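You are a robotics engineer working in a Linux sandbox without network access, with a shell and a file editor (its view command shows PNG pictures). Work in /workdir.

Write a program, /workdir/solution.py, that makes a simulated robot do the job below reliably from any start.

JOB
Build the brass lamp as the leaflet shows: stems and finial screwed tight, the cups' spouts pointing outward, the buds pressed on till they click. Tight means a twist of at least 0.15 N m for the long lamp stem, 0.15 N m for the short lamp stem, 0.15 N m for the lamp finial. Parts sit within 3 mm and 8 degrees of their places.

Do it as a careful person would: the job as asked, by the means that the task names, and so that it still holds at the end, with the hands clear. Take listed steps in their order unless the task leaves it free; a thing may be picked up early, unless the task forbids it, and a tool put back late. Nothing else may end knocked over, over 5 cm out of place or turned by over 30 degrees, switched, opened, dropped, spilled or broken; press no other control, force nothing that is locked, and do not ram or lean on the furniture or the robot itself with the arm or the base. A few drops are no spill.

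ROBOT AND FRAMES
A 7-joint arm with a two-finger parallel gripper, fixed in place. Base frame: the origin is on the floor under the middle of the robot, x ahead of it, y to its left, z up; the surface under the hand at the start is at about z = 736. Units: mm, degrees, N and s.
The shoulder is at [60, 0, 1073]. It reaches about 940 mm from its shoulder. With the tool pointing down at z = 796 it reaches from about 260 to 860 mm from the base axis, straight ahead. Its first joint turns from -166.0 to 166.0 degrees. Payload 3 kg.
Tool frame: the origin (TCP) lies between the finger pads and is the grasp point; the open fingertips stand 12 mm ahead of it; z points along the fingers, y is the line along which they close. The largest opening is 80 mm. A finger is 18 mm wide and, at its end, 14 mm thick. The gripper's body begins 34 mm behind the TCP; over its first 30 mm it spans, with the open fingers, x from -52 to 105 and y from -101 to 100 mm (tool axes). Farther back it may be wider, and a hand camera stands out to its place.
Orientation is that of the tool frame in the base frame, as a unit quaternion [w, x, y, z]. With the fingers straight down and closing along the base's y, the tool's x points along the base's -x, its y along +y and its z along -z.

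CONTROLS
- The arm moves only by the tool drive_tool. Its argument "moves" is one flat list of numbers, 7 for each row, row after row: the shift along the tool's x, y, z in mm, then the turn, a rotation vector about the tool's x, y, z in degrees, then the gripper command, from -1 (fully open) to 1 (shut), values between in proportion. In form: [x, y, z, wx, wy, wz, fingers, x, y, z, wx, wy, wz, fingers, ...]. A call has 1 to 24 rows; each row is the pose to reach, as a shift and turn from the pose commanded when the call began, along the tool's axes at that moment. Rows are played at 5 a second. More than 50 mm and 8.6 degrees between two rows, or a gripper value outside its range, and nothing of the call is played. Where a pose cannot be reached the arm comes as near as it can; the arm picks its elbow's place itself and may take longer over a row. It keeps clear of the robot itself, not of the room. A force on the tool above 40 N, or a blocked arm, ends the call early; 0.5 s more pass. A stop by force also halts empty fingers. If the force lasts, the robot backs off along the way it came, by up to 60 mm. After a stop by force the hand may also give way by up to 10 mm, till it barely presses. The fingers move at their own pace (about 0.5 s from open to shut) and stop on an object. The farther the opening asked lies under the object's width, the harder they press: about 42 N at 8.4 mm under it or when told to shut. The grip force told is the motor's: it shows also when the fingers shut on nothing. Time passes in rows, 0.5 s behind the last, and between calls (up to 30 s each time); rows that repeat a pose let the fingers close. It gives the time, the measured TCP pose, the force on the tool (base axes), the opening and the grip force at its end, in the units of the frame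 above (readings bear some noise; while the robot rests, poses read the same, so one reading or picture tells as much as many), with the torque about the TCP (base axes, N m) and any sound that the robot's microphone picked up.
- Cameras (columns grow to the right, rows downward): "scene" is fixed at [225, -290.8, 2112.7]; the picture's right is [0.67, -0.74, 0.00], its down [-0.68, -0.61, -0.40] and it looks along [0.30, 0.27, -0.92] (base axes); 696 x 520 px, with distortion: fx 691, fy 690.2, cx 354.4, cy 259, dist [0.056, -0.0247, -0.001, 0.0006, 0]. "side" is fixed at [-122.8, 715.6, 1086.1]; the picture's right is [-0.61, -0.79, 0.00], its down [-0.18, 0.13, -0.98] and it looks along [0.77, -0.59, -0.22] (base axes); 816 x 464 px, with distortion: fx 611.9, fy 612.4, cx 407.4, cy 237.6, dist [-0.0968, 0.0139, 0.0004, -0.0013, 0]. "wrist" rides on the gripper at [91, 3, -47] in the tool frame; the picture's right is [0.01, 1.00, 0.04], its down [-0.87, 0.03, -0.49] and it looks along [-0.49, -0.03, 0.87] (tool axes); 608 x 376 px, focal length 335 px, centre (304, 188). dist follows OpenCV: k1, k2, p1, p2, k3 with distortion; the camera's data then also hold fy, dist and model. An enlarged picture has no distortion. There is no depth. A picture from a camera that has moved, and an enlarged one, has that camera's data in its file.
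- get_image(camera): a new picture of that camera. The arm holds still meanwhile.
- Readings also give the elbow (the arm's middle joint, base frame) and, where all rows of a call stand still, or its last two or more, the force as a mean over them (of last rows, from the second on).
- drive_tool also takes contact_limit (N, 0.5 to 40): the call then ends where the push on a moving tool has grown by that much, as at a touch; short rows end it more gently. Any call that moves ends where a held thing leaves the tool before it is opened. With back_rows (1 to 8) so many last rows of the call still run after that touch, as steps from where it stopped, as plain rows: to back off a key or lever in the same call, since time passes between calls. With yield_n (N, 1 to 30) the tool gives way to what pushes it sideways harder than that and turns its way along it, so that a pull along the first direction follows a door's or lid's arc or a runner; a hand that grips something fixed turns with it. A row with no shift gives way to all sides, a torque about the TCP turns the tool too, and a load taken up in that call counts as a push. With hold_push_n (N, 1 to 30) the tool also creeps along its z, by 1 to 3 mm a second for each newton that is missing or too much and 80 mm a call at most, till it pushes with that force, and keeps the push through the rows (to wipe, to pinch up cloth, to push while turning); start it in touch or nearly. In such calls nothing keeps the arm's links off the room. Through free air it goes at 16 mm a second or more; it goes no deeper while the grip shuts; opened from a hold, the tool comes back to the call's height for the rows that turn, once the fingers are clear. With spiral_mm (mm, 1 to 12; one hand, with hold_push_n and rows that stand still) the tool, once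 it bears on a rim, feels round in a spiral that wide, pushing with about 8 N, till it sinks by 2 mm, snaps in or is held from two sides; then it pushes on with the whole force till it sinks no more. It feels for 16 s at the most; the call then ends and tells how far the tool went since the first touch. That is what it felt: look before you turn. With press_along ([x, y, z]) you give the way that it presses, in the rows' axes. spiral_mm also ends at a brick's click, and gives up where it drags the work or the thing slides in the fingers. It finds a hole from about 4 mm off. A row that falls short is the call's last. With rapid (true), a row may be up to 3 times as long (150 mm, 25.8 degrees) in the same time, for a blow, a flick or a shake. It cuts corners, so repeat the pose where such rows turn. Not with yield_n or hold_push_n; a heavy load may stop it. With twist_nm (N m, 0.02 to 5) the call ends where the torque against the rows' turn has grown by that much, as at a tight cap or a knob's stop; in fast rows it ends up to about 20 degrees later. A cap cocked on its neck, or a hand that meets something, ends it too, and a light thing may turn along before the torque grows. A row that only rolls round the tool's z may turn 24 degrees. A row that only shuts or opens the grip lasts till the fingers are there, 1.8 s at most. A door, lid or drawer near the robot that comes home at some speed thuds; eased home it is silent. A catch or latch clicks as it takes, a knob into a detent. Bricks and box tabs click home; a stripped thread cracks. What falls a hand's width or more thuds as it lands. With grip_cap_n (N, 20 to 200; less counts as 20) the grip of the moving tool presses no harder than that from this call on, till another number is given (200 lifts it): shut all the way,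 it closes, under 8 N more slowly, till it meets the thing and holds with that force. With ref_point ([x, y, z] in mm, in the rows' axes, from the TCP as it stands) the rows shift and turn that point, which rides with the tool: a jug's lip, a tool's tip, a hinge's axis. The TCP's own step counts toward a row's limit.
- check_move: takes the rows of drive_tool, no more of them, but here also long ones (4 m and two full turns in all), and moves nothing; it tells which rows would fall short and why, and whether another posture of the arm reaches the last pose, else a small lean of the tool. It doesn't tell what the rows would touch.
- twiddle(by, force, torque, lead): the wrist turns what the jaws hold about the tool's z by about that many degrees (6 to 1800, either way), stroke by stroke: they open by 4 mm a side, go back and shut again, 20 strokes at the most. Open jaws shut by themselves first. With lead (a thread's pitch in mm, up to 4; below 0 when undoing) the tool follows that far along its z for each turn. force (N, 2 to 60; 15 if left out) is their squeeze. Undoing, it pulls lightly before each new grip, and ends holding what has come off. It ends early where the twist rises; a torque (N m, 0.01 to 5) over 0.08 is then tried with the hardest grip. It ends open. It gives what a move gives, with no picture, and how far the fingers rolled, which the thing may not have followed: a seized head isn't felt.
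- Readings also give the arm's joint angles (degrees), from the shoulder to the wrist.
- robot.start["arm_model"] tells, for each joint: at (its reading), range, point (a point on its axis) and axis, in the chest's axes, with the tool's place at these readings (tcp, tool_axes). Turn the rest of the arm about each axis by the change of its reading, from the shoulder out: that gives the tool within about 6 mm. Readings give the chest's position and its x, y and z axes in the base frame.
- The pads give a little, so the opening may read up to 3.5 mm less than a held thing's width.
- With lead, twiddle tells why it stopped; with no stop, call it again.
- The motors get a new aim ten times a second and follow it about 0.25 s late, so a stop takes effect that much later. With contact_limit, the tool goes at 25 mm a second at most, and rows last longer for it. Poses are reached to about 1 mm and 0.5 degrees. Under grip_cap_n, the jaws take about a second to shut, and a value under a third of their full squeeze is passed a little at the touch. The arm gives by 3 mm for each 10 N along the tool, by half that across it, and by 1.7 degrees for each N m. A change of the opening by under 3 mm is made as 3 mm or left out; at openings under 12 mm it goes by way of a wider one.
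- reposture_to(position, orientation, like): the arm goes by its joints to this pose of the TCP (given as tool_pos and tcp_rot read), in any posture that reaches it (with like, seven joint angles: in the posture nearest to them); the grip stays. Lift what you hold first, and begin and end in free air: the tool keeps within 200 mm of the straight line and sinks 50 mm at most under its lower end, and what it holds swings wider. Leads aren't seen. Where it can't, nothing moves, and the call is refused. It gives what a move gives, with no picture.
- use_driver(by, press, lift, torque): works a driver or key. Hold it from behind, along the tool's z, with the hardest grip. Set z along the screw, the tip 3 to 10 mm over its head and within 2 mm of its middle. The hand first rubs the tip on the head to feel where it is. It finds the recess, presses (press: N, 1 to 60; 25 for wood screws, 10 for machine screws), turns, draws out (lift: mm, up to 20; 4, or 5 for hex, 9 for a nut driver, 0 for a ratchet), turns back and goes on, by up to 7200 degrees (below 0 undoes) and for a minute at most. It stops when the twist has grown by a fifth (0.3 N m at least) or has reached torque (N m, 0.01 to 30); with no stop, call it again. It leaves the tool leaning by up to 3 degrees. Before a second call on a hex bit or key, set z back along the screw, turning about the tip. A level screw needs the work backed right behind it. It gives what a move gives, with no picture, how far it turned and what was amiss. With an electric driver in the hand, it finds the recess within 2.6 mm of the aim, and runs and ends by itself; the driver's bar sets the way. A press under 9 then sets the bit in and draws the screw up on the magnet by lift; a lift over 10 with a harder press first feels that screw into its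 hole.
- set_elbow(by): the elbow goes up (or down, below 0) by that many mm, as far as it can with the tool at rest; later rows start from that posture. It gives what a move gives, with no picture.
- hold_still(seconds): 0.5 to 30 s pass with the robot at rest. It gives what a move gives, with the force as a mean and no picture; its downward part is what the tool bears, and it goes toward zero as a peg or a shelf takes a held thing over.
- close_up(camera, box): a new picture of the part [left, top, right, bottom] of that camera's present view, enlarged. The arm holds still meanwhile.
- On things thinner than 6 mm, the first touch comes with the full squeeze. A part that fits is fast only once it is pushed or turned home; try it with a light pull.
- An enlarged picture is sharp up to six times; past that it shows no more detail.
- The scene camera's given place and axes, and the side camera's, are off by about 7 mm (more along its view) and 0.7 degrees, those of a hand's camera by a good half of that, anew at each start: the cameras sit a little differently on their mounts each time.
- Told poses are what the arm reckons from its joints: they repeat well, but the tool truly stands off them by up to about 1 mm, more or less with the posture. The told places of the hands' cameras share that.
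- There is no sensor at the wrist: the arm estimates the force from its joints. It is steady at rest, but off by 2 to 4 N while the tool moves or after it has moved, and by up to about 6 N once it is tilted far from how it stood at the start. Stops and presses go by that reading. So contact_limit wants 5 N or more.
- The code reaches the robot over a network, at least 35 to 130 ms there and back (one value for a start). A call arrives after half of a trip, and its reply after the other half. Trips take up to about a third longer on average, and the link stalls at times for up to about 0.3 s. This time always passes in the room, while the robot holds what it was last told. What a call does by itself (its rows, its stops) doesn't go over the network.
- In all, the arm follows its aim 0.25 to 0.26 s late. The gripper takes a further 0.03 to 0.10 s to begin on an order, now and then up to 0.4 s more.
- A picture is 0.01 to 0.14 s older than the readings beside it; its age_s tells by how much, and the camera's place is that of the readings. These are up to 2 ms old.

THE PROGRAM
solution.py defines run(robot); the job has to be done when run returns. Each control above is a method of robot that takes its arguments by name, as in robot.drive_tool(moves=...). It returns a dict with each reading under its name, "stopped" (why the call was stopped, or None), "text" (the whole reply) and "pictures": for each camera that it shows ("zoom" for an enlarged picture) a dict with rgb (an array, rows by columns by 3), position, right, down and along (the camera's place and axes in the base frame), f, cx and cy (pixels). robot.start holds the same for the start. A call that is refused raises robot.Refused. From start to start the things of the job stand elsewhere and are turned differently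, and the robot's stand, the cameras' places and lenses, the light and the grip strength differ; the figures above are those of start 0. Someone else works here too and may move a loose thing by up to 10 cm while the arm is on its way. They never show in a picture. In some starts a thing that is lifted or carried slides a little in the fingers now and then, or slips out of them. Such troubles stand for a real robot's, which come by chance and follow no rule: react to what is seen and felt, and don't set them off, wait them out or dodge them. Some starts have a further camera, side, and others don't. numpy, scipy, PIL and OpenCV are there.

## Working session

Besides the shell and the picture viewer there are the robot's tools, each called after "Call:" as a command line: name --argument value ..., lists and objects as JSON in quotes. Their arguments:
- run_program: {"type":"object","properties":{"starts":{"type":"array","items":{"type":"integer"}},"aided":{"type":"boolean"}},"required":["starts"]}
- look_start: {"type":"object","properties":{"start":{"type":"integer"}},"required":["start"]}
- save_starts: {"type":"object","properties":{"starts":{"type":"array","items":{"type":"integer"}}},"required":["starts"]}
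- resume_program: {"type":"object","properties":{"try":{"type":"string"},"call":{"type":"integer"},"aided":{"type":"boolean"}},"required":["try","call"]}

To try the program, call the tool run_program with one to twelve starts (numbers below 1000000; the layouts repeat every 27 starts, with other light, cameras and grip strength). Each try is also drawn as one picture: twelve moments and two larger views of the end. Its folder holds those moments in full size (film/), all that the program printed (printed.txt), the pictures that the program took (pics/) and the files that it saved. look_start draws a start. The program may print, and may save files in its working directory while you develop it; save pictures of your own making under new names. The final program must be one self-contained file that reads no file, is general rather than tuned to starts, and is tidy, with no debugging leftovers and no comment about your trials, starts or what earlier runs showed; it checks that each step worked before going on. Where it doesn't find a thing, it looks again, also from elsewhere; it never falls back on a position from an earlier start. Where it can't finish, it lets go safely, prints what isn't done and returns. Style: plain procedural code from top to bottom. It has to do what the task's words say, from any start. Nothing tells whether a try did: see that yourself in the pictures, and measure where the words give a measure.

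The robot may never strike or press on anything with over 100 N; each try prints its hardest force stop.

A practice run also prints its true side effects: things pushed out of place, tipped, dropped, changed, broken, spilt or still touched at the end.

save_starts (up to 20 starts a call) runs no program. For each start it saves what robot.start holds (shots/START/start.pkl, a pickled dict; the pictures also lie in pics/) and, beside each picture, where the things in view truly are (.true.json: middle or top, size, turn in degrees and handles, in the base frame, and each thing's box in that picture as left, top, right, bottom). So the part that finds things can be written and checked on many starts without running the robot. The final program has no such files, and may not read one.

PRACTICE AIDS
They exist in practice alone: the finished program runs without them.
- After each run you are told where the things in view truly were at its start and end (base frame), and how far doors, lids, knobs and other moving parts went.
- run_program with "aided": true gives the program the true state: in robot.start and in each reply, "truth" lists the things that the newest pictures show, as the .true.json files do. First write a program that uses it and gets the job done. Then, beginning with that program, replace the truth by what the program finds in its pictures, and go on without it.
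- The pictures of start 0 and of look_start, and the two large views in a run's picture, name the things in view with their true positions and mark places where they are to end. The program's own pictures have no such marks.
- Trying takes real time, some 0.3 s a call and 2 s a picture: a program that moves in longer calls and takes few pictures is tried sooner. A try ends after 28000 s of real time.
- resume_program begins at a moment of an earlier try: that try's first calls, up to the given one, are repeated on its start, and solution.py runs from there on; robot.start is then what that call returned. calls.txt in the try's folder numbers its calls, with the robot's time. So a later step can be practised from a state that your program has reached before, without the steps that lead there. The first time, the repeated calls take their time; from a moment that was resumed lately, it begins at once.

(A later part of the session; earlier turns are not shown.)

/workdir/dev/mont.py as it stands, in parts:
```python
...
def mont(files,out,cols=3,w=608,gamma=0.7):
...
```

```bash
cd /workdir; cat src/f_*.py
```

```text
# ---------------------------------------------------------------- handling parts

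def look_round(p, R, centre):
    """Takes stock round a place from two poses behind a tool pose, and ends at the nearer one."""
    draw_map()
    views = []
    for aside in ((0, 60, 0), (0, -60, 0), (50, 0, -30), (0, 0, -50)):
        far = way_out(p, R) + R @ aside
        if arm_fits(far, R)[1][0] and hand_fits(far, R, skin(finger_blocks(80), 10), 6):
            travel(far, R)
            views.append(look())
            line(way_out(p, R), R)
            break
    else:
        travel(way_out(p, R), R)
    views.append(look())
    line(p - 60 * R[:, 2], R, step=25)
    views.append(look())
    if any(apart(place, centre) < 60 for place in take_stock(views, centre, 75)):
        raise RuntimeError("something has come to lie in the hand's way")


def pick_up(part, grasp):
    """Measures a part from close by, takes it and lifts it. Gives the grasp that it ended up with."""
    for _ in range(3):
        S["jaws"] = max(grasp["jaws"], 60)
        look_round(grasp["p"], grasp["R"], middle_of(part))
        former, grasp = grasp, any(other is part for other in S["parts"]) and plan_grasp(part, like=grasp)
        #D log("PICK", part["kind"], part["p"], f"tilt {tilt_of(part['R']):.0f} score {part['score']:.2f}", grasp and {k: v for k, v in grasp.items() if k != "R"}, grasp and 180 - tilt_of(grasp["R"]))
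        if not grasp:
            raise RuntimeError(f"the {part['kind']} isn't lying as it was")
        if angle_between(former["R"], grasp["R"]) < 15:
            break
    else:
        raise RuntimeError(f"the views of the {part['kind']} disagree")
    p, R = grasp["p"], grasp["R"]
    S["jaws"] = grasp["jaws"]
    S["failed"].append((p, R))
    line(p - 50 * R[:, 2], R, rest=1)
    if feel_to(p, R) and np.linalg.norm(S["p"] - p) > 2:
        raise RuntimeError(f"the fingers met something on their way to the {part['kind']}")
    held = moved(part, -S["R"].T @ S["p"], S["R"].T)
    set_jaws(0)
    if S["opening"] < 8:
        raise RuntimeError(f"the fingers missed the {part['kind']}")
    held["p"][1] -= middle_of(held)[1]
    S["held"] = dict(held, taken=(p, R))
    forget(part)
    play([(p + rise * UP, R) for rise in (3, 8)] + rows_between((p + 15 * UP, R), (way_out(p, R), R), 25))
    S["failed"].pop()
    return grasp


def check_hold():
    """Measures how the part sits in the fingers, and tells whether that is still much as it was taken."""
    before = in_hand()
    view = dict(look(points_of(before), 10), held=[])
    hide([view], everything_but(None))
    axes, now, best = np.kron(np.eye(2), S["R"]), before, 0.4
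    for turning in ([1e4, 1e4, 1e4], [30, 0.3, 0.05]):
        hold = axes @ np.diag([0.1, 1e-4, 1e-4] + turning) @ axes.T
        p, R = fit(SHAPES[before["kind"]], before["p"], before["R"], [view], hold, (8, 6, 4, 3, 2, 1.5, 1))
        score = agreement(dict(before, p=p, R=R), [view])
        #D log("HOLD", before["kind"], S["R"].T @ (middle_of(dict(before, p=p, R=R)) - middle_of(before)), S["R"].T @ Rotation.from_matrix(R @ before["R"].T).as_rotvec(degrees=True), f"{agreement(before, [view]):.2f} -> {score:.2f}", "taken" * int(score > best + 0.12))
        if score > best + 0.12:
            now, best = dict(before, p=p, R=R), score
    S["held"] = moved(now, -S["R"].T @ S["p"], S["R"].T)
    return np.linalg.norm(now["p"] - before["p"]) < 6 and tilt_of(before["R"].T @ now["R"]) < 4


def set_down():
    """Sets the held part down on a free spot and sees how it rests."""
    option = plan_set_down()
    draw_map()
    travel(option["p"] + 70 * UP, option["R"])
    if not check_hold():
        option = plan_set_down()
        draw_map()
        travel(option["p"] + 70 * UP, option["R"])
    p, R, part = option["p"], option["R"], as_left(option)
    #D log("SET DOWN", part["kind"], {k: v for k, v in option.items() if k != "R"}, "lean", 180 - tilt_of(R), "tilt", tilt_of(R @ S["held"]["R"]))
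    S["failed"].append((p, R))
    view = look()
    hide([view], everything_but(None))
    if any(apart(patch["place"], option["spot"]) < 35 + patch["size"] / 2 for patch in patches(view)):
        raise RuntimeError("something has come to lie on a free spot")
    line(p + 30 * UP, R, step=20)
    if not (feel_to(p + 12 * UP, R) or feel_to(p - 12 * UP, R, step=2)) or S["p"][2] > p[2] + 15:
        raise RuntimeError(f"the {part['kind']} didn't come down on the table")
    #D log("   touch", S["p"] - p)
    S["failed"].pop()
    let_go(option["jaws"])
    S["parts"].append(part)
    line(S["aim"][0] + 15 * UP, step=8)
    line(way_out(p, R), R, step=25)
    look_round(p, R, middle_of(part))


def let_go(opening):
    S["held"] = None
    set_jaws(opening)


# ---------------------------------------------------------------- building

def check_lamp(views, spins=(0,)):
    """Measures where the lamp stands and how it is turned."""
    hide(views, S["parts"])
    lamp = best_spin(S["lamp"], views, spins)
    p, R = fit(SHAPES["lamp"], np.append(lamp["p"][:2], S["table"]), lamp["R"], views, RESTING, (8, 6, 4, 3, 2, 1.5, 1.5))
    lamp = dict(lamp, p=p, R=R if len(S["built"]) > STEPS.index("branch") else S["lamp"]["R"])
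    #D log("LAMP", p, p - S["lamp"]["p"], f"turn {wrap(heading(lamp['R'][:, 0]) - heading(S['lamp']['R'][:, 0])):.1f} score {agreement(lamp, views):.2f}")
    if agreement(lamp, views) < 0.5:
        raise RuntimeError("the lamp doesn't stand as it did")
    S["lamp"] = lamp


def look_from_above(distance=230):
    draw_map()
    top = S["lamp"]["p"] + min(points_of(S["lamp"])[:, 2].max() - S["table"], 140) * UP
    views = [view for pitch, around in ((5, -80), (22, 0), (5, 85)) for view in go_and_look(top, pitch, distance, around)]
    if not views:
        raise RuntimeError("the lamp is out of reach")
    return views


def relocate_lamp():
    """Finds the lamp anew, in case it has been moved."""
    if not find_lamp(look_from_above(340)) and not find_lamp(overview()):
        raise RuntimeError("the lamp isn't to be seen")
    check_lamp(look_from_above(), range(-8, 9, 4))


def over_seat(place):
    return in_hand()["p"][2] - on_lamp(place)["p"][2]


def slip_on(place):
    """Lowers the held part over its stud or pin, feeling for the hole if it lands on the rim."""
    kind = place["kind"]
    seat, tip = SEATS[kind]
    limit = 7.5 if kind in THREADED else 5 if kind == "bud" else 3
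    p, R = mount_pose(place, S["held"])
    if not feel_to(p + (tip - seat + 3) * UP, R, step=4):
        feel_to(p - 5 * UP, R, step=2)
    #D log("SLIP ON", kind, f"{over_seat(place):.1f}", S["R"].T @ (S["p"] - p))
    for width in (3, 5):
        if limit < over_seat(place) < tip - seat + 4:
            play([S["aim"]], rest=4, hold_push_n=9, spiral_mm=width, press_along=(-S["R"][2]).tolist())
            #D log("SPIRAL", kind, f"{over_seat(place):.1f}", S["R"].T @ (S["p"] - p))
    if over_seat(place) > limit:
        raise RuntimeError(f"the {kind} didn't go on")


def clicked():
    return "snap" in S["heard"] or "click" in S["heard"]


def press_home(place):
    """Presses a bud, harder each time, till it clicks: first in the grip, then with a fingertip on its point."""
    for force in (13, 18):
        if not clicked():
            play([S["aim"]], rest=6, hold_push_n=force)
    #D log("PRESSED", f"{over_seat(place):.1f}", S["heard"])
    let_go(27)
    if not clicked():
        point = on_lamp(place)["p"] + 33 * UP + 6 * S["R"][:, 1]
        line(S["aim"][0] + 30 * UP)
        set_jaws(0)
        line(point + 12 * UP)
        feel_to(point - 2 * UP, step=2)
        for force in (20, 25, 30):
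            if not clicked():
                play([S["aim"]], rest=6, hold_push_n=force)
    return clicked()


def screw_tight():
    """Turns a threaded part down until the wrist feels it tight."""
    S["held"], rolled = None, 0
    while rolled < 2800:
        reply = note(S["robot"].twiddle(by=1800, lead=1.25, torque=0.25))
        S["jaws"] = S["opening"]
        rolled += max(reply["fingers rolled"], 200)
        #D log("SCREW", rolled, S["p"][2], reply["stopped"])
        if "torque" in (reply["stopped"] or "") and rolled > 1100:
            return True
    return False


def record(built):
    S["built"] = built
    SHAPES["lamp"] = SHAPES["foot"] + [piece for place in built for piece in pieces_of(place)]


def mount():
    """Puts the held part on the lamp and makes it fast. Keeps hold of it if it has shifted in the fingers."""
    draw_map()
    places = mountings(S["held"])
    if not places:
        return
    place, kind = places[0], S["held"]["kind"]
    seat, tip = SEATS[kind]
    p, R = mount_pose(place, S["held"])
    above = p + (tip - seat + 75) * UP
    beside = [above + side * R[:, 1] for side in (120, -120) if kind in ("cup", "bud")]
    travel(min((q for q in beside if arm_fits(q, R)[1][0]), key=lambda q: apart(q, S["p"]), default=above), R)
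    if not check_hold():
        return
    line(above, R)
    views = [look()]
    check_lamp(views)
    p, R = mount_pose(place, S["held"])
    line(p + (tip - seat + 50) * UP, R, step=25)
    if feel_to(p + (tip - seat + 12) * UP, R):
        raise RuntimeError(f"the {kind} met something over the lamp")
    check_lamp(views + [look()])
    S["heard"] = ""
    slip_on(place)
    place = dict(place, held=S["held"], fast=True)
    if kind in THREADED:
        place["fast"] = screw_tight()
    elif kind == "bud":
        place["fast"] = press_home(place)
    else:
        let_go(S["opening"] + 14)
    record(S["built"] + [place])
    line(S["aim"][0] + 70 * UP, step=20)


def measure_twists():
    """Measures from above by how much the cups and the bowl are turned amiss."""
    views = look_from_above()
    check_lamp(views, range(-36, 36, 4))
    for place in S["built"]:
        kind, others = place["kind"], [other for other in S["built"] if other is not place]
        if kind in ("cup", "bowl"):
            hide(views, S["parts"] + [on_lamp(other) for other in others] + [dict(S["lamp"], kind="foot")])
            part = best_spin(on_lamp(place), views, range(0, PERIODS[kind], 6))
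            p, R = fit(SHAPES[kind], part["p"], part["R"], views, RESTING, (3, 2, 1.5, 1.5))
            place["twist"] = wrap(heading(R[:, 0]) - heading(on_lamp(place)["R"][:, 0]), PERIODS[kind])
            #D log("   TWIST", kind, p - on_lamp(place)["p"], f"{place['twist']:.1f} score {agreement(dict(part, p=p, R=R), views):.2f} yaw {heading(R[:, 0]):.1f}")
            if kind == "cup" and agreement(dict(part, p=p, R=R), views) < 0.35:
                record(others)
                raise RuntimeError("a cup isn't on its arm")


def turn_back(place):
    """Takes a cup or the bowl where it sits, as it was held before, and turns it back by its twist."""
    p, R = mount_pose(place, place["held"])
    S["jaws"] = UPRIGHT_GRIPS[place["kind"]][1] + 12
    travel(p + 80 * UP, R)
    check_lamp([look()])
    p, R = mount_pose(place, place["held"])
    line(p + 40 * UP, R, step=20)
    if not feel_to(p + UP, R):
        opening = S["jaws"]
        set_jaws(0)
        p, R = mount_pose(dict(place, R=turn("z", -place["twist"]) @ place["R"]), place["held"])
        line(p + UP, R, rest=1)
        set_jaws(opening)
    line(p + 70 * UP, step=20)


def true_up():
    """Checks the lamp, and rights the cups and the bowl for as long as nothing above them is in the hand's way."""
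    last = S["built"][-1]["kind"]
    for attempt in range(3):
        measure_twists()
        crooked = [place for place in S["built"] if place["kind"] == {"bud": "cup"}.get(last, last)
                   and abs(place.get("twist", 0)) > 3 + attempt]
        if not crooked or attempt == 2:
            break
        for place in crooked:
            turn_back(place)
    S["checked"] = len(S["built"])


def get_clear():
    """Backs the hand out after a mishap."""
    if not S["held"] or S["opening"] < 8:
        let_go(min(S["opening"] + 6, 80))
    if S["p"][2] < S["table"] + 270:
        feel_to(S["p"] + (70 * UP if S["held"] else 10 * UP - 60 * S["R"][:, 2]))


def begin(robot):
    S.update(robot=robot, heard="", held=None, jaws=80, table=740.0, lamp=None, parts=[], failed=[], checked=0,
             stale=True, upset=False, calibrated=False)
    S.update({name: blank() for name in ("floor", "blue", "pegs", "leaflets", "unseen", "off mats")})
    record([])
    note(robot.start)
    #D if dev_begin(robot): return
    S["home"] = S["aim"]
    learn_arm(robot.start)
    learn_camera(robot.start["pictures"]["wrist"])
    S["bearings"] = mat_bearings(robot.start["pictures"]["scene"])


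def recover():
    """After a mishap: frees the hand, finds the lamp again and sets down what is still held."""
    get_clear()
    if S["calibrated"]:
        relocate_lamp()
    if S["held"]:
        set_down()
    S["upset"], S["stale"] = False, True


def advance():
    """Does the next thing: checks a finished step, or takes a part and mounts it or sets it down ready for that."""
    if S["upset"]:
        recover()
    done = len(S["built"])
    if done != S["checked"] and STEPS[done - 1] not in STEPS[done:]:
        #D checkpoint()
        return true_up()
    if S["stale"]:
        survey()
    #D checkpoint()
    if done <= STEPS.index("branch"):
        S["lamp"]["R"] = turn("z", bearing(S["lamp"]["p"]) + 9)
    part, grasp = choose_part()
    grasp = pick_up(part, grasp)
    if part["kind"] == STEPS[done] and not grasp["regrasps"]:
        mount()
    if S["held"]:
        set_down()


def withdraw():
    """Leaves the hand empty and away from the lamp."""
    if S["upset"]:
        get_clear()
    draw_map()
    if S["held"]:
        p, R = S["held"]["taken"]
        travel(p + 60 * UP, R)
        feel_to(p - 10 * UP, R, step=3)
        let_go(S["opening"] + 9)
        line(way_out(p, R), R, step=20)
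    travel(*S["home"])


def shortcomings():
    left = [f"a {kind} isn't mounted" for kind in STEPS[len(S["built"]):]]
    left += [f"a {place['kind']} may not be fast" for place in S["built"] if not place["fast"]]
    return left + [f"a {place['kind']} is turned amiss" for place in S["built"] if abs(place.get("twist", 0)) > 8]


def run(robot):
    begin(robot)
    patience = PATIENCE
    while S["checked"] < len(STEPS) and patience > 0:
        done = len(S["built"])
        try:
            advance()
        except (RuntimeError, robot.Refused) as mishap:
            print("Trying again:", mishap)
            #D log("MISHAP", mishap, [f.name for f in traceback.extract_tb(mishap.__traceback__)][2:])
            S["upset"] = True
        patience = PATIENCE if len(S["built"]) > done else patience - (3 if S["upset"] else 1)
        #D if S["robot"].t > CAP: break
    try:
        withdraw()
    except (RuntimeError, robot.Refused) as mishap:
        print("The hand stays where it is:", mishap)
    print("Not done: " + "; ".join(shortcomings()) if shortcomings() else "The lamp is built.")
    #D dev_end()
```

```bash
cd /workdir; cat dev/devlib.py dev/off.py dev/build.py dev/ed.py dev/seq.py dev/v.py dev/lg.sh dev/c.sh; ls runs | tail -20
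```

```text
# ======== development only
import pickle, time, traceback
_LOG = open("log.txt", "w", buffering=1)
np.set_printoptions(precision=2, suppress=True, linewidth=200, legacy="1.25")
CAP = 2000
def log(*a):
    print(*a, file=_LOG)
class _Spy:
    def __init__(s, robot): s._r = robot; s.start = robot.start; s.Refused = robot.Refused; s.n = globals().get("CALL0", 0); s.truth = robot.start.get("truth"); s.t = 0
    def __getattr__(s, name):
        def call(**kw):
            a = {k: v for k, v in kw.items() if k != "moves"}
            if "moves" in kw: a["n"] = len(kw["moves"]) // 7; a["to"] = [round(v, 1) for v in kw["moves"][-7:]]
            try: r = getattr(s._r, name)(**kw)
            except s._r.Refused as e:
                log("   REFUSED", name, a, e); raise
            s.n += 1; s.t = r.get("clock", s.t)
            if r.get("stopped"): r = dict(r, stopped=r["stopped"].replace("the force on the tool changed by as much as was asked; the commanded pose now lies on the row's line, as far along as","TOUCH"))
            if "box" in a: a["box"] = [int(v) for v in a["box"]]
            if "truth" in r: s.truth = r["truth"]
            skip = ("text", "pictures", "chest position", "chest axes", "elbow", "truth", "tcp_rot", "joints allow a turn about the tool's z of", "taken")
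            short = {"tool_pos": "p", "ft_force": "F", "mean force": "mF", "wrist_torque": "T", "opening": "op", "grasp_force": "gf", "joint angles": "q", "clock": "t"}
            log(f"  #{s.n} {name}", " ".join(f"{k}={v}" for k, v in a.items()).replace(", ", ","), "->", " ".join(f"{short.get(k, k)}={[int(x) for x in v] if k == 'joint angles' else v}" for k, v in r.items() if k not in skip and v is not None and "of its own" not in k and not k.startswith("stopped in")).replace(", ", ","))
            return r
        return call
NAMES = {"lamp foot": "foot", "round drip dish": "dish", "five-armed lamp branch": "branch", "five-lipped oil bowl": "bowl", "spouted oil cup": "cup", "long lamp stem": "long stem", "short lamp stem": "short stem", "lamp finial": "finial", "lamp bud": "bud"}
def truth(kind, cam=None):
    if cam: S["robot"].get_image(camera=cam)
    t = S["robot"].truth
    t = t["things"] if isinstance(t, dict) else t
    return [(x["centre"], x["yaw"], x["tilt"], x["foot_top_z"], {k: v for k, v in x.items() if k not in ("name", "centre", "size", "yaw", "tilt", "foot_top_z", "box")}) for x in t if NAMES.get(x["name"]) == kind]
def side(P, size=120):
    c = S["sidecam"]; d = np.asarray(P, float) - c["position"]; z = d @ c["along"]
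    u = np.array([d @ c["right"], d @ c["down"]]) / z * c["f"] + [c["cx"], c["cy"]]; h = size / 2 / z * c["f"]
    S["robot"].close_up(camera="side", box=np.clip([u[0] - h, u[1] - h, u[0] + h, u[1] + h], 0, [816, 464, 816, 464]).tolist())
import zlib
def dev_begin(robot):
    S["robot"] = _Spy(robot)
    if "STATE" in globals():
        S.update(pickle.loads(zlib.decompress(STATE))); note(robot.start)
        SHAPES["lamp"] = SHAPES["foot"] + [x for p in S["built"] for x in pieces_of(p)]
        S["off mats"] = distance_to(stamped([np.vstack([cell_places(S["floor"]), points_of(S["lamp"])])]))
        return True
    S["sidecam"] = {k: v for k, v in robot.start["pictures"].get("side", {}).items() if k != "rgb"}
def checkpoint():
    n = S["robot"].n
    open(f"state_{n}.pkl", "wb").write(zlib.compress(pickle.dumps({k: v for k, v in S.items() if k not in ("robot", "map", "off mats")}))); log("CHECKPOINT", n, "built", len(S["built"]), f"cpu {time.process_time():.0f}")
def dev_end():
    if S["sidecam"] and S["lamp"]: side(S["lamp"]["p"] + 130 * UP, 300)
"""offline helpers: from off import *"""
import glob,json,pickle,sys,time
import re
log=lambda *a:None
for f in sorted(glob.glob('/workdir/src/*.py')): exec(compile(re.sub(r'(?m)^( *)#D ',r'\1',open(f).read()),f,'exec'))
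from mont import mont
np.set_printoptions(precision=2,suppress=True,linewidth=200,legacy="1.25")
import zlib
def load_state(f):
    S.update(pickle.loads(zlib.decompress(open(f,'rb').read())))
    SHAPES["lamp"] = SHAPES["foot"] + [x for p in S["built"] for x in pieces_of(p)]
    S["off mats"] = distance_to(stamped([np.vstack([cell_places(S["floor"]), points_of(S["lamp"])])]))
import os,functools
@functools.cache
def pic_index(run):
    calls=[int(l.split()[0]) for l in open(f'/workdir/runs/{run}/calls.txt') if 'get_image' in l or 'close_up' in l]
    files=sorted((f for f in glob.glob(f'/workdir/runs/{run}/pics/*.png') if not os.path.basename(f).startswith('000')),key=lambda f:int(os.path.basename(f).split('_')[0]))
    op={}; o=80; own=[]
    for l in open(f'/workdir/runs/{run}/log.txt'):
        if l.startswith('  #'):
            m=re.search(r' op=([\d.]+)',l); o=float(m[1]) if m else o; op[int(l.split()[0][1:])]=o
    calls=[c for c in calls if c in op]
    return {c:(f,op[c]) for c,f in zip(calls,files)}
def load_view(run,n):
    f,opening=pic_index(run)[n]; j=json.load(open(f[:-3]+'json'))
    j['rgb']=cv2.imread(f)[...,::-1]
    A=Rotation.from_matrix(np.column_stack([j['right'],j['down'],j['along']])).as_matrix()
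    S['R']=A@S['mount'][1].T; S['p']=np.array(j['position'])-S['R']@S['mount'][0]; S['opening']=opening
    return dict(make_view(j),n=n)
def load_views(run,a,b): return [load_view(run,n) for n in pic_index(run) if a<=n<=b]
def states(run): return sorted(int(re.findall(r'state_(\d+)',f)[0]) for f in glob.glob(f'/workdir/runs/{run}/state_*.pkl'))
def state_before(run,n):
    k=max([s for s in states(run) if s<=n] or states(run)[:1]); load_state(f'/workdir/runs/{run}/state_{k}.pkl'); return k
def draw(v,items,k=2,crop=None,level=True):
    im=cv2.resize(v['rgb'][...,::-1].copy(),None,fx=k,fy=k,interpolation=cv2.INTER_CUBIC)
    if level:
        m=(cv2.resize(v['level'],None,fx=k,fy=k)>0).astype(np.uint8); cv2.drawContours(im,cv2.findContours(m,1,1)[0],-1,(255,255,0),1)
    for pieces,p,R in items:
        for u in outline(v,SHAPES[pieces] if isinstance(pieces,str) else pieces,p,R)[1]:
            cv2.circle(im,tuple(np.round((u+0.5)*k-0.5).astype(int)),1,(0,0,255),-1)
    return im if crop is None else im[crop[1]*k:crop[3]*k,crop[0]*k:crop[2]*k]
NAMES = {"lamp foot": "foot", "round drip dish": "dish", "five-armed lamp branch": "branch", "five-lipped oil bowl": "bowl", "spouted oil cup": "cup", "long lamp stem": "long stem", "short lamp stem": "short stem", "lamp finial": "finial", "lamp bud": "bud"}
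def revive(v):
    S['p'],S['R']=v['tool']; A=v['told'][1]
    return make_view(dict(rgb=v['rgb'],position=v['told'][0],right=A[:,0],down=A[:,1],along=A[:,2],f=v['f'],cx=v['centre'][0]+.5,cy=v['centre'][1]+.5))
def load_survey(n):
    w,c,near,T,st=pickle.load(open(f'/workdir/runs/013_start{n}/survey.pkl','rb')); S.clear(); S.update(st)
    return [revive(v) for v in w],[revive(v) for v in c],[revive(v) for v in near],(T['things'] if isinstance(T,dict) else T)
def map_image(centre,half=330,k=1.4,marks=()):
    low,crown=S['map'][0]; h=np.maximum(low,crown)
    im=cv2.applyColorMap(np.clip(np.sqrt(h)*16,0,255).astype(np.uint8),cv2.COLORMAP_TURBO)
    c=cells(np.asarray(centre,float)).astype(int); r=int(half/CELL)
    im=cv2.copyMakeBorder(im,400,400,400,400,0); im=cv2.resize(im[c[1]-r+400:c[1]+r+400,c[0]-r+400:c[0]+r+400],None,fx=k,fy=k,interpolation=cv2.INTER_NEAREST)
    for pts,col in marks:
        for u in np.reshape((cells(pts)-c+r)*k,(-1,2)): cv2.circle(im,tuple(u.astype(int)),1,col,-1)
    return im[::-1]
"""build.py [extra.py ...] [--state runs/X/state_N.pkl]"""
import sys,glob,re
a=sys.argv[1:]; state=None
if '--state' in a: i=a.index('--state'); state=a[i+1]; a=a[:i]+a[i+2:]
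t=''.join(open(f).read() for f in sorted(glob.glob('/workdir/src/*.py')))
if a:
    if state: t+=f"\nSTATE={open(state,'rb').read()!r}\nCALL0={re.findall(r'state_(\d+)',state)[0]}\n"
    t+=open('/workdir/dev/devlib.py').read()+''.join(open('/workdir/dev/'+f).read() for f in a)
    t=re.sub(r'^(\s*)#D ',r'\1',t,flags=re.M)
else:
    t=re.sub(r'^\s*#D .*\n','',t,flags=re.M)
compile(t,'solution.py','exec'); open('/workdir/solution.py','w').write(t)
def sub(f,a,b):
    p='/workdir/'+f; t=open(p).read(); assert t.count(a)==1,(f,t.count(a),a[:60]); open(p,'w').write(t.replace(a,b))
def func(f,name,new):
    import re
    p='/workdir/'+f; t=open(p).read()
    m=re.search(r'(?ms)^def '+name+r'\(.*?(?=\n\n\n\S|\n?\Z)',t); assert m,name
    open(p,'w').write(t[:m.start()]+new.strip('\n')+t[m.end():] if new.strip() else t[:m.start()]+t[m.end()+3:])
A,B,C,D,E,F=['src/'+n+'.py' for n in 'a_head b_arm c_see d_find e_plan f_build'.split()]
"""seq.py RUN...: compact story of a run"""
import sys,re
for run in sys.argv[1:]:
    out=[];n=0;last=None
    for l in open(f'/workdir/runs/{run}/log.txt'):
        if l.startswith('  #'):
            n=int(l.split()[0][1:])
            if 'to=[0.0,0.0,0.0,0.0,0.0,0.0,1.0]' in l and 'n=2' in l and last: out.append(last); last=None
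            if 'leant' in l or 'passed its limit' in l or 'blocked' in l: out.append(f'!!HIT#{n}')
            if re.search('heard=.*(thud|crack)',l): out.append(f'!thud#{n}')
        elif l.startswith('PICK'):
            m=re.match(r"PICK ([a-z ]+) \[.*tilt (\d+).*'regrasps': (\d).*\} ([\d.e-]+)",l)
            if m: last=f"| {n} {m[1].replace(' stem','')}{'' if m[2]=='0' else '/'+m[2]}{'' if m[3]=='0' else ' r'+m[3]}{'' if float(m[4])<1 else ' L%.0f'%float(m[4])}"
        elif l.startswith('   touch'): 
            z=float(l.strip(' ]\n').split()[-1]); out.append('down'+(f'({z:.0f})' if abs(z+0.7)>2 else ''))
        elif l.startswith('SLIP ON'): out.append('ON'+re.search(r' (-?[\d.]+) \[',l)[1])
        elif l.startswith('SPIRAL'): out.append('sp'+re.search(r' (-?[\d.]+) \[',l)[1])
        elif l.startswith('PRESSED'): out.append('' if 'snap' in l else 'NOSNAP')
        elif l.startswith('SCREW') and 'None' not in l: out.append('scr'+l.split()[1][:-2])
        elif l.startswith('MISHAP'): out.append(f"<<{n} {l[7:].split('[')[0][:48]}>>")
        elif l.startswith('   TWIST'): out.append('t'+re.search(r'\] (-?[\d.]+) score',l)[1])
        elif l.startswith('NOTE'): out.append('{'+l[5:].strip()+'}')
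    print(run,re.sub(' +',' ',' '.join(out)))
"""v.py RUN COLS W calls...: pictures with the brass edges"""
from off import *
run=sys.argv[1]; ims=[]
for a in sys.argv[4:]:
    lo,*hi=map(int,a.split('-')); state_before(run,lo); S['held']=None
    for v in load_views(run,lo,hi[0] if hi else lo):
        im=draw(v,[],1); cv2.drawContours(im,cv2.findContours(v['fingers'],1,1)[0],-1,(255,0,255),1); cv2.putText(im,str(v['n']),(4,18),0,0.7,(0,255,255),2); ims.append(im)
mont(ims,'../tmp/m.png',int(sys.argv[2]),int(sys.argv[3]))
#!/bin/bash
# lg.sh RUN [pattern]: log lines without calls, prefixed with the last call number
awk '/^  #/{n=$1; next} {print n, $0}' /workdir/runs/$1/log.txt | grep -E "${2:-.}" | sed "s/np.float64//g; s/array//g; s/\([0-9]\.[0-9][0-9]\)[0-9]*\(e-0[0-9]\)\?/\1\2/g; s/[()']//g; s/  */ /g" | cut -c1-${3:-190}
#!/bin/bash
# c.sh RUN FROM TO [width]: calls
awk -v a=$2 -v b=$3 '/^  #/{n=substr($1,2)+0} n>=a && n<=b' /workdir/runs/$1/log.txt | grep -v "get_image\|close_up" | sed 's/ T=\[[^]]*\]//; s/; the commanded pose is now the measured one//; s/drive_tool//; s/ mF=\[[^]]*\]//' | cut -c1-${4:-260}
011_start0
012_start0
013_start18
013_start2
013_start21
013_start24
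013_start4
013_start7
014_start0
014_start4
014_start7
015_start100
015_start101
015_start102
015_start103
015_start104
015_start105
015_start106
015_start107
016_start107
```

```bash
cd /workdir; python3 dev/seq.py 015_start10{0,1,2,3,4,5,6,7} | cut -c1-2600; ls runs/015_start102 | head -20; ls shots/2 shots/2/pics
```

```text
015_start100 | 68 dish ON-0.7 | 96 bud/90 r2 L20 down | 129 long/89 r2 down | 156 long/90 r1 L37 <<163 something has come to lie on a free spot >> <<180 something has come to lie on a free spot >> <<197 something has come to lie on a free spot >> <<215 something has come to lie on a free spot >> <<232 something has come to lie on a free spot >> <<250 something has come to lie on a free spot >> <<271 something has come to lie on a free spot >> <<292 something has come to lie on a free spot >> <<310 something has come to lie on a free spot >> <<327 something has come to lie on a free spot >> <<350 something has come to lie on a free spot >>
015_start101 | 72 dish ON0.1 | 101 bud/90 r2 down | 132 bud/90 r2 down | 163 bud down | 195 finial/89 r2 L29 down <<222 the fingers met something on their way to the lo>> | 268 long/90 r1 L30 down | 293 long ON5.4 scr1445 | 323 branch L20 ON0.0 | 350 short ON5.2 scr1444 | 378 cup ON-0.5 | 399 cup ON-0.3 | 420 cup ON-0.1 | 442 cup <<445 the fingers missed the cup >> | 491 cup ON-1.5 | 516 cup r1 down | 543 cup ON-1.6 t-0.7 t-0.5 t0.2 t-0.4 t0.6 | 570 bud ON2.0 | 592 bud/90 r1 L48 down | 618 bud ON0.1 | 639 bud/90 r1 L48 down | 665 bud ON1.8 | 690 bud/90 r1 L32 down | 715 bud ON0.3 | 736 bud/90 r2 down | 761 bud/90 r1 L43 down | 788 bud ON1.4 t-0.7 t-0.5 t-0.1 t-0.8 t0.6 | 819 bowl/18 r1 L32 down | 844 bowl ON-0.5 t-0.7 t-0.4 t-0.0 t-0.8 t0.7 t0.6 | 871 finial/89 r1 L47 down | 898 finial ON7.2 scr2186 t-0.4 t-0.2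 t-0.0 t-0.7 t0.5 t-3.0
015_start102 | 78 dish ON-0.1 | 105 short down | 130 finial/90 r2 L32 down(-3) | 155 long/90 r1 L28 down | 180 long ON5.4 scr1444 | 208 branch ON0.3 | 235 short ON4.6 scr1466 | 263 cup ON-0.2 | 284 cup ON-0.4 | 305 cup ON-1.2 | 327 cup ON0.1 | 350 cup ON-0.2 t0.1 t0.1 t0.2 t0.1 t-0.4 | 382 bud ON0.0 | 403 bud ON0.5 | 427 bud r1 L20 down | 452 bud ON1.3 | 476 bud/90 r1 L48 down | 503 bud/90 r1 L48 down | 528 bud ON0.1 !!HIT#549 <<549 a move was cut short: stopped in row 2: the arm >> !!HIT#550 !!HIT#551 | 614 bud/90 r2 down | 640 bud/90 r1 L43 down | 666 bud ON2.3 t0.2 t0.1 t0.1 t0.0 t-0.4 | 699 bowl ON-0.1 t0.2 t-0.0 t0.2 t0.4 t-0.1 t1.3 | 728 finial/90 r1 L28 down | 753 finial ON7.7 sp7.6 sp7.6 <<768 the finial didn't go on >> !!HIT#770 <<770 a move was cut short: stopped in row 3: the forc>> <<772 the finial left the fingers >> !!HIT#829 <<829 a move was cut short: stopped in row 7: the forc>> !!HIT#885 <<885 a move was cut short: stopped in row 7: the forc>> <<999 no finial is to be found >> !!HIT#1049 <<1049 a move was cut short: stopped in row 8: the forc>> <<1169 no finial is to be found >> !!HIT#1220 <<1220 a move was cut short: stopped in row 8: the forc>> <<1270 the arm fell short of a pose >> !!HIT#1326 <<1326 a move was cut short: stopped in row 7: the forc>>
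015_start103 | 62 dish ON0.0 | 89 bud/90 r2 down | 114 short down | 139 long/90 r2 down | 164 long/90 r1 L48 down | 189 long ON5.5 scr1466 | 219 branch ON0.5 | 246 short ON10.6 sp5.4 scr1444 | 275 cup ON0.7 | 296 cup ON-0.4 | 317 cup ON0.0 | 339 cup ON-0.2 | 366 cup ON0.3 t-0.4 t-0.5 t0.5 t-0.5 t0.3 | 393 bud ON1.6 | 415 bud/90 r1 L48 down | 440 bud ON1.1 | 462 bud/90 r1 L48 down | 491 bud ON0.3 | 514 bud/90 r1 L43 down | 539 bud ON0.4 | 560 bud/90 r2 down | 585 bud/90 r1 L48 down | 610 bud ON1.6 t-0.5 t-0.8 t1.1 t-0.9 t0.1 | 641 bowl L20 ON1.5 t-0.5 t-0.7 t0.8 t-0.4 t0.1 t0.2 <<663 the hand can't get at the finial >> <<700 the hand can't get at the finial >> <<737 the hand can't get at the finial >> <<774 the hand can't get at the finial >> <<810 the hand can't get at the finial >> <<846 the hand can't get at the finial >> <<883 the hand can't get at the finial >> <<920 the hand can't get at the finial >> <<956 the hand can't get at the finial >> <<993 the hand can't get at the finial >> <<1030 the hand can't get at the finial >> <<1069 the hand can't get at the finial >>
015_start104 | 64 dish ON-0.4 | 91 short down | 120 finial/89 r1 L43 down <<149 the long stem isn't lying as it was >> | 197 long/90 r1 L33 down | 222 long ON3.9 scr1445 | 252 branch ON-0.3 | 281 short ON4.6 scr1444 | 309 cup ON-0.6 | 330 cup ON-0.4 | 351 cup ON-1.3 | 372 cup ON-1.3 | 396 cup r1 down | 422 cup ON-0.1 t0.2 t0.2 t-0.5 t0.8 t0.6 | 454 bud ON1.3 | 476 bud ON0.4 | 499 bud/90 r1 L32 down | 529 bud/90 r1 L48 down | 554 bud ON-0.1 | 575 bud/90 r2 L15 down | 601 bud/90 r1 L48 down | 626 bud ON0.4 | 648 bud/90 r2 down | 673 bud/90 r1 L43 down | 698 bud ON1.5 t0.3 t0.2 t-0.4 t0.7 t0.7 | 730 bowl L20 ON-0.0 t0.2 t0.2 t-0.6 t0.7 t0.7 t-0.2 | 757 finial ON7.8 sp7.8 sp7.7 <<772 the finial didn't go on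 >> down | 837 finial ON7.5 scr2186 t0.2 t0.3 t-0.5 t0.8 t0.4 t-3.9
015_start105 | 76 dish ON-0.0 | 103 bud/90 r2 down | 130 bud/90 r1 L43 down | 157 short/92 r2 L17 down | 183 bud/90 r1 L32 down | 209 long/92 r1 L30 down | 236 long ON4.5 scr1429 | 266 branch ON-0.1 | 293 short/92 r1 L45 down | 325 short ON4.5 scr1466 | 354 cup ON-0.2 | 375 cup ON-0.2 | 396 cup ON0.0 | 421 cup ON-0.4 | 445 cup ON0.4 t0.1 t-0.6 t-0.1 t-0.1 t0.2 | 475 bud ON0.3 | 496 bud ON1.9 | 520 bud/90 r1 L48 down | 551 bud ON1.2 | 573 bud/90 r2 down | 599 bud/90 r1 L48 down | 624 bud ON1.2 | 646 bud/90 r2 down | 671 bud/90 r1 L32 down | 696 bud/90 r1 L32 down | 721 bud ON0.4 t0.0 t-0.3 t-0.4 t-0.1 t0.1 | 750 bowl ON-0.6 t0.1 t-0.3 t-0.4 t-0.0 t0.2 t-0.2 | 777 finial/90 r2 L10 down | 804 finial/90 r1 L28 down | 829 finial ON7.4 scr2280 t-0.2 t-0.3 t-0.1 t0.1 t0.4 t-1.3
015_start106 | 76 dish ON0.3 | 103 bud down | 128 cup down | 153 long/99 r2 L6 down | 184 long/90 r1 L32 down | 209 long ON5.0 scr1504 | 237 branch L20 ON0.5 | 264 short/92 r1 L31 down | 290 short ON5.0 scr1455 | 318 cup ON-0.1 | 342 cup ON-0.0 | 363 cup ON0.7 | 385 cup ON0.2 | 411 cup r1 down | 439 cup ON-0.5 t-0.3 t-0.4 t0.1 t-0.8 t2.8 | 466 bud ON1.4 | 488 bud ON1.5 | 510 bud/90 r1 L32 down | 535 bud ON2.0 | 560 bud/90 r1 L32 down | 585 bud ON0.5 | 606 bud/90 r2 down | 632 bud/90 r1 L48 down | 657 bud ON0.5 t-0.3 t-0.2 t0.3 t-0.9 t3.1 t-0.5 t-0.4 t-0.0 t-0.6 t-0.9 | 702 bowl/19 r1 L27 down | 727 bowl ON-0.4 t-0.5 t-0.3 t0.0 t-0.9 t-0.6 t0.2 <<748 the hand can't get at the finial >> <<791 the hand can't get at the finial >> <<834 the hand can't get at the finial >> <<877 the hand can't get at the finial >> <<920 the hand can't get at the finial >> <<963 the hand can't get at the finial >> <<1008 the hand can't get at the finial >> <<1053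 the hand can't get at the finial >> <<1102 the hand can't get at the finial >> <<1145 the hand can't get at the finial >> <<1190 the hand can't get at the finial >>
015_start107 | 76 dish ON-0.1 | 104 bud/90 r1 L43 down | 130 bud/90 r2 <<134 the bud left the fingers >> | 192 long/83 r1 L36 down | 223 long ON5.7 scr1919 | 255 branch ON0.6 | 282 short/91 r2 L32 down | 307 short/94 r1 L47 down | 330 short ON5.5 scr1456 | 358 cup <<361 the fingers missed the cup >> | 418 cup ON0.3 | 439 cup ON-0.1 | 460 cup ON0.1 | 482 cup ON0.6 | 503 cup r1 L20 down | 530 cup ON-0.2 t-0.7 t-1.0 t-0.2 t0.9 t0.9 | 563 bud r1 L30 down | 588 bud ON1.9 | 610 bud/90 r1 L48 down | 637 bud <<641 the bud left the fingers >> | 695 bud ON0.8 | 725 bud/90 r1 L43 down | 750 bud ON0.3 | 771 bud/128 r2 down | 796 bud ON1.8 | 829 bud/120 r2 L2 down | 855 bud/120 r2 L2 down(2) | 881 bud/120 r2 L2 down | 907 bud/109 r2 L49 down | 933 bud/135 r2 L32 down | 959 bud/111 r2 L51 down | 985 bud/124 r2 L19 down | 1010 bud/117 r2 down | 1036 bud/118 r2 L13 down | 1061 bud/122 r2 L4 down | 1087 bud/117 r2 L12 down | 1112 bud/117 r2 L12 down | 1137 bud/116 r2 L11 down | 1163 bud/117 r2 L12 down | 1188 bud/120 r2 L15 down | 1213 bud/115 r2 L3 down(2) | 1239 bud/118 r2 L13 down | 1264 bud/114 r2 L4 down(2) | 1290 bud/118 r2 L13 down | 1315 bud/115 r2 L3 down(1)
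calls.txt
film
film.png
log.txt
pics
printed.txt
solution.py
state_1169.pkl
state_124.pkl
state_149.pkl
state_174.pkl
state_196.pkl
state_202.pkl
state_223.pkl
state_229.pkl
state_251.pkl
state_257.pkl
state_278.pkl
state_299.pkl
state_321.pkl
shots/2:
pics
start.pkl

shots/2/pics:
000_scene.json
000_scene.png
000_scene.true.json
000_side.json
000_side.png
000_side.true.json
000_wrist.json
000_wrist.png
000_wrist.true.json
```

```bash
cd /workdir/dev; cat mont.py; python3 - <<'E'
from mont import mont
import cv2
ims=[cv2.imread(f'/workdir/shots/{n}/pics/000_scene.png') for n in (21,22,25,3)]
mont(ims,'../tmp/m.png',2,696)
E
python3 -c "
import json
t=json.load(open('/workdir/shots/21/pics/000_scene.true.json'))
t=t['things'] if isinstance(t,dict) else t
for x in t: print(x['name'],x['centre'],x['size'],x['yaw'])
" | grep -v -E "bud|cup"
```

```text
import sys,cv2,numpy as np,glob,os
def mont(files,out,cols=3,w=608,gamma=0.7):
    ims=[]
    for f in files:
        im=cv2.imread(f) if isinstance(f,str) else f
        im=(255*(im/255.)**gamma).astype(np.uint8)
        im=cv2.resize(im,(w,int(im.shape[0]*w/im.shape[1])),interpolation=cv2.INTER_AREA)
        if isinstance(f,str): cv2.putText(im,os.path.basename(f)[:-4],(4,16),0,0.5,(0,255,255),1)
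        ims.append(im)
    h=max(i.shape[0] for i in ims)
    ims=[np.pad(i,((0,h-i.shape[0]),(0,0),(0,0))) for i in ims]
    while len(ims)%cols: ims.append(ims[0]*0)
    cv2.imwrite(out,np.vstack([np.hstack(ims[i:i+cols]) for i in range(0,len(ims),cols)]))
if __name__=='__main__':
    run=glob.glob(f'/workdir/runs/{int(sys.argv[1]):03d}_*')[0]
    cols=int(sys.argv[2]); w=int(sys.argv[3]); fs=[]
    for a in sys.argv[4:]:
        lo,*hi=a.split('-'); hi=hi[0] if hi else lo
        for i in range(int(lo),int(hi)+1): fs+=sorted(glob.glob(f'{run}/pics/{i:03d}_*.png'))
    mont(fs,'/workdir/tmp/m.png',cols,w)
lamp foot [536.0, 184.0, 771.0] [134.0, 134.0, 66.0] 119.0
round drip dish [781.0, 40.0, 753.0] [87.0, 88.0, 15.0] 105.0
five-armed lamp branch [561.0, 555.0, 760.0] [159.0, 152.0, 30.0] -122.0
five-lipped oil bowl [816.0, -92.0, 754.0] [81.0, 82.0, 16.0] 105.0
long lamp stem [423.0, 347.0, 752.0] [30.0, 30.0, 91.0] -95.0
short lamp stem [551.0, 359.0, 782.0] [28.0, 27.0, 72.0] -124.0
lamp finial [752.0, 251.0, 751.0] [28.0, 27.0, 55.0] 47.0
```

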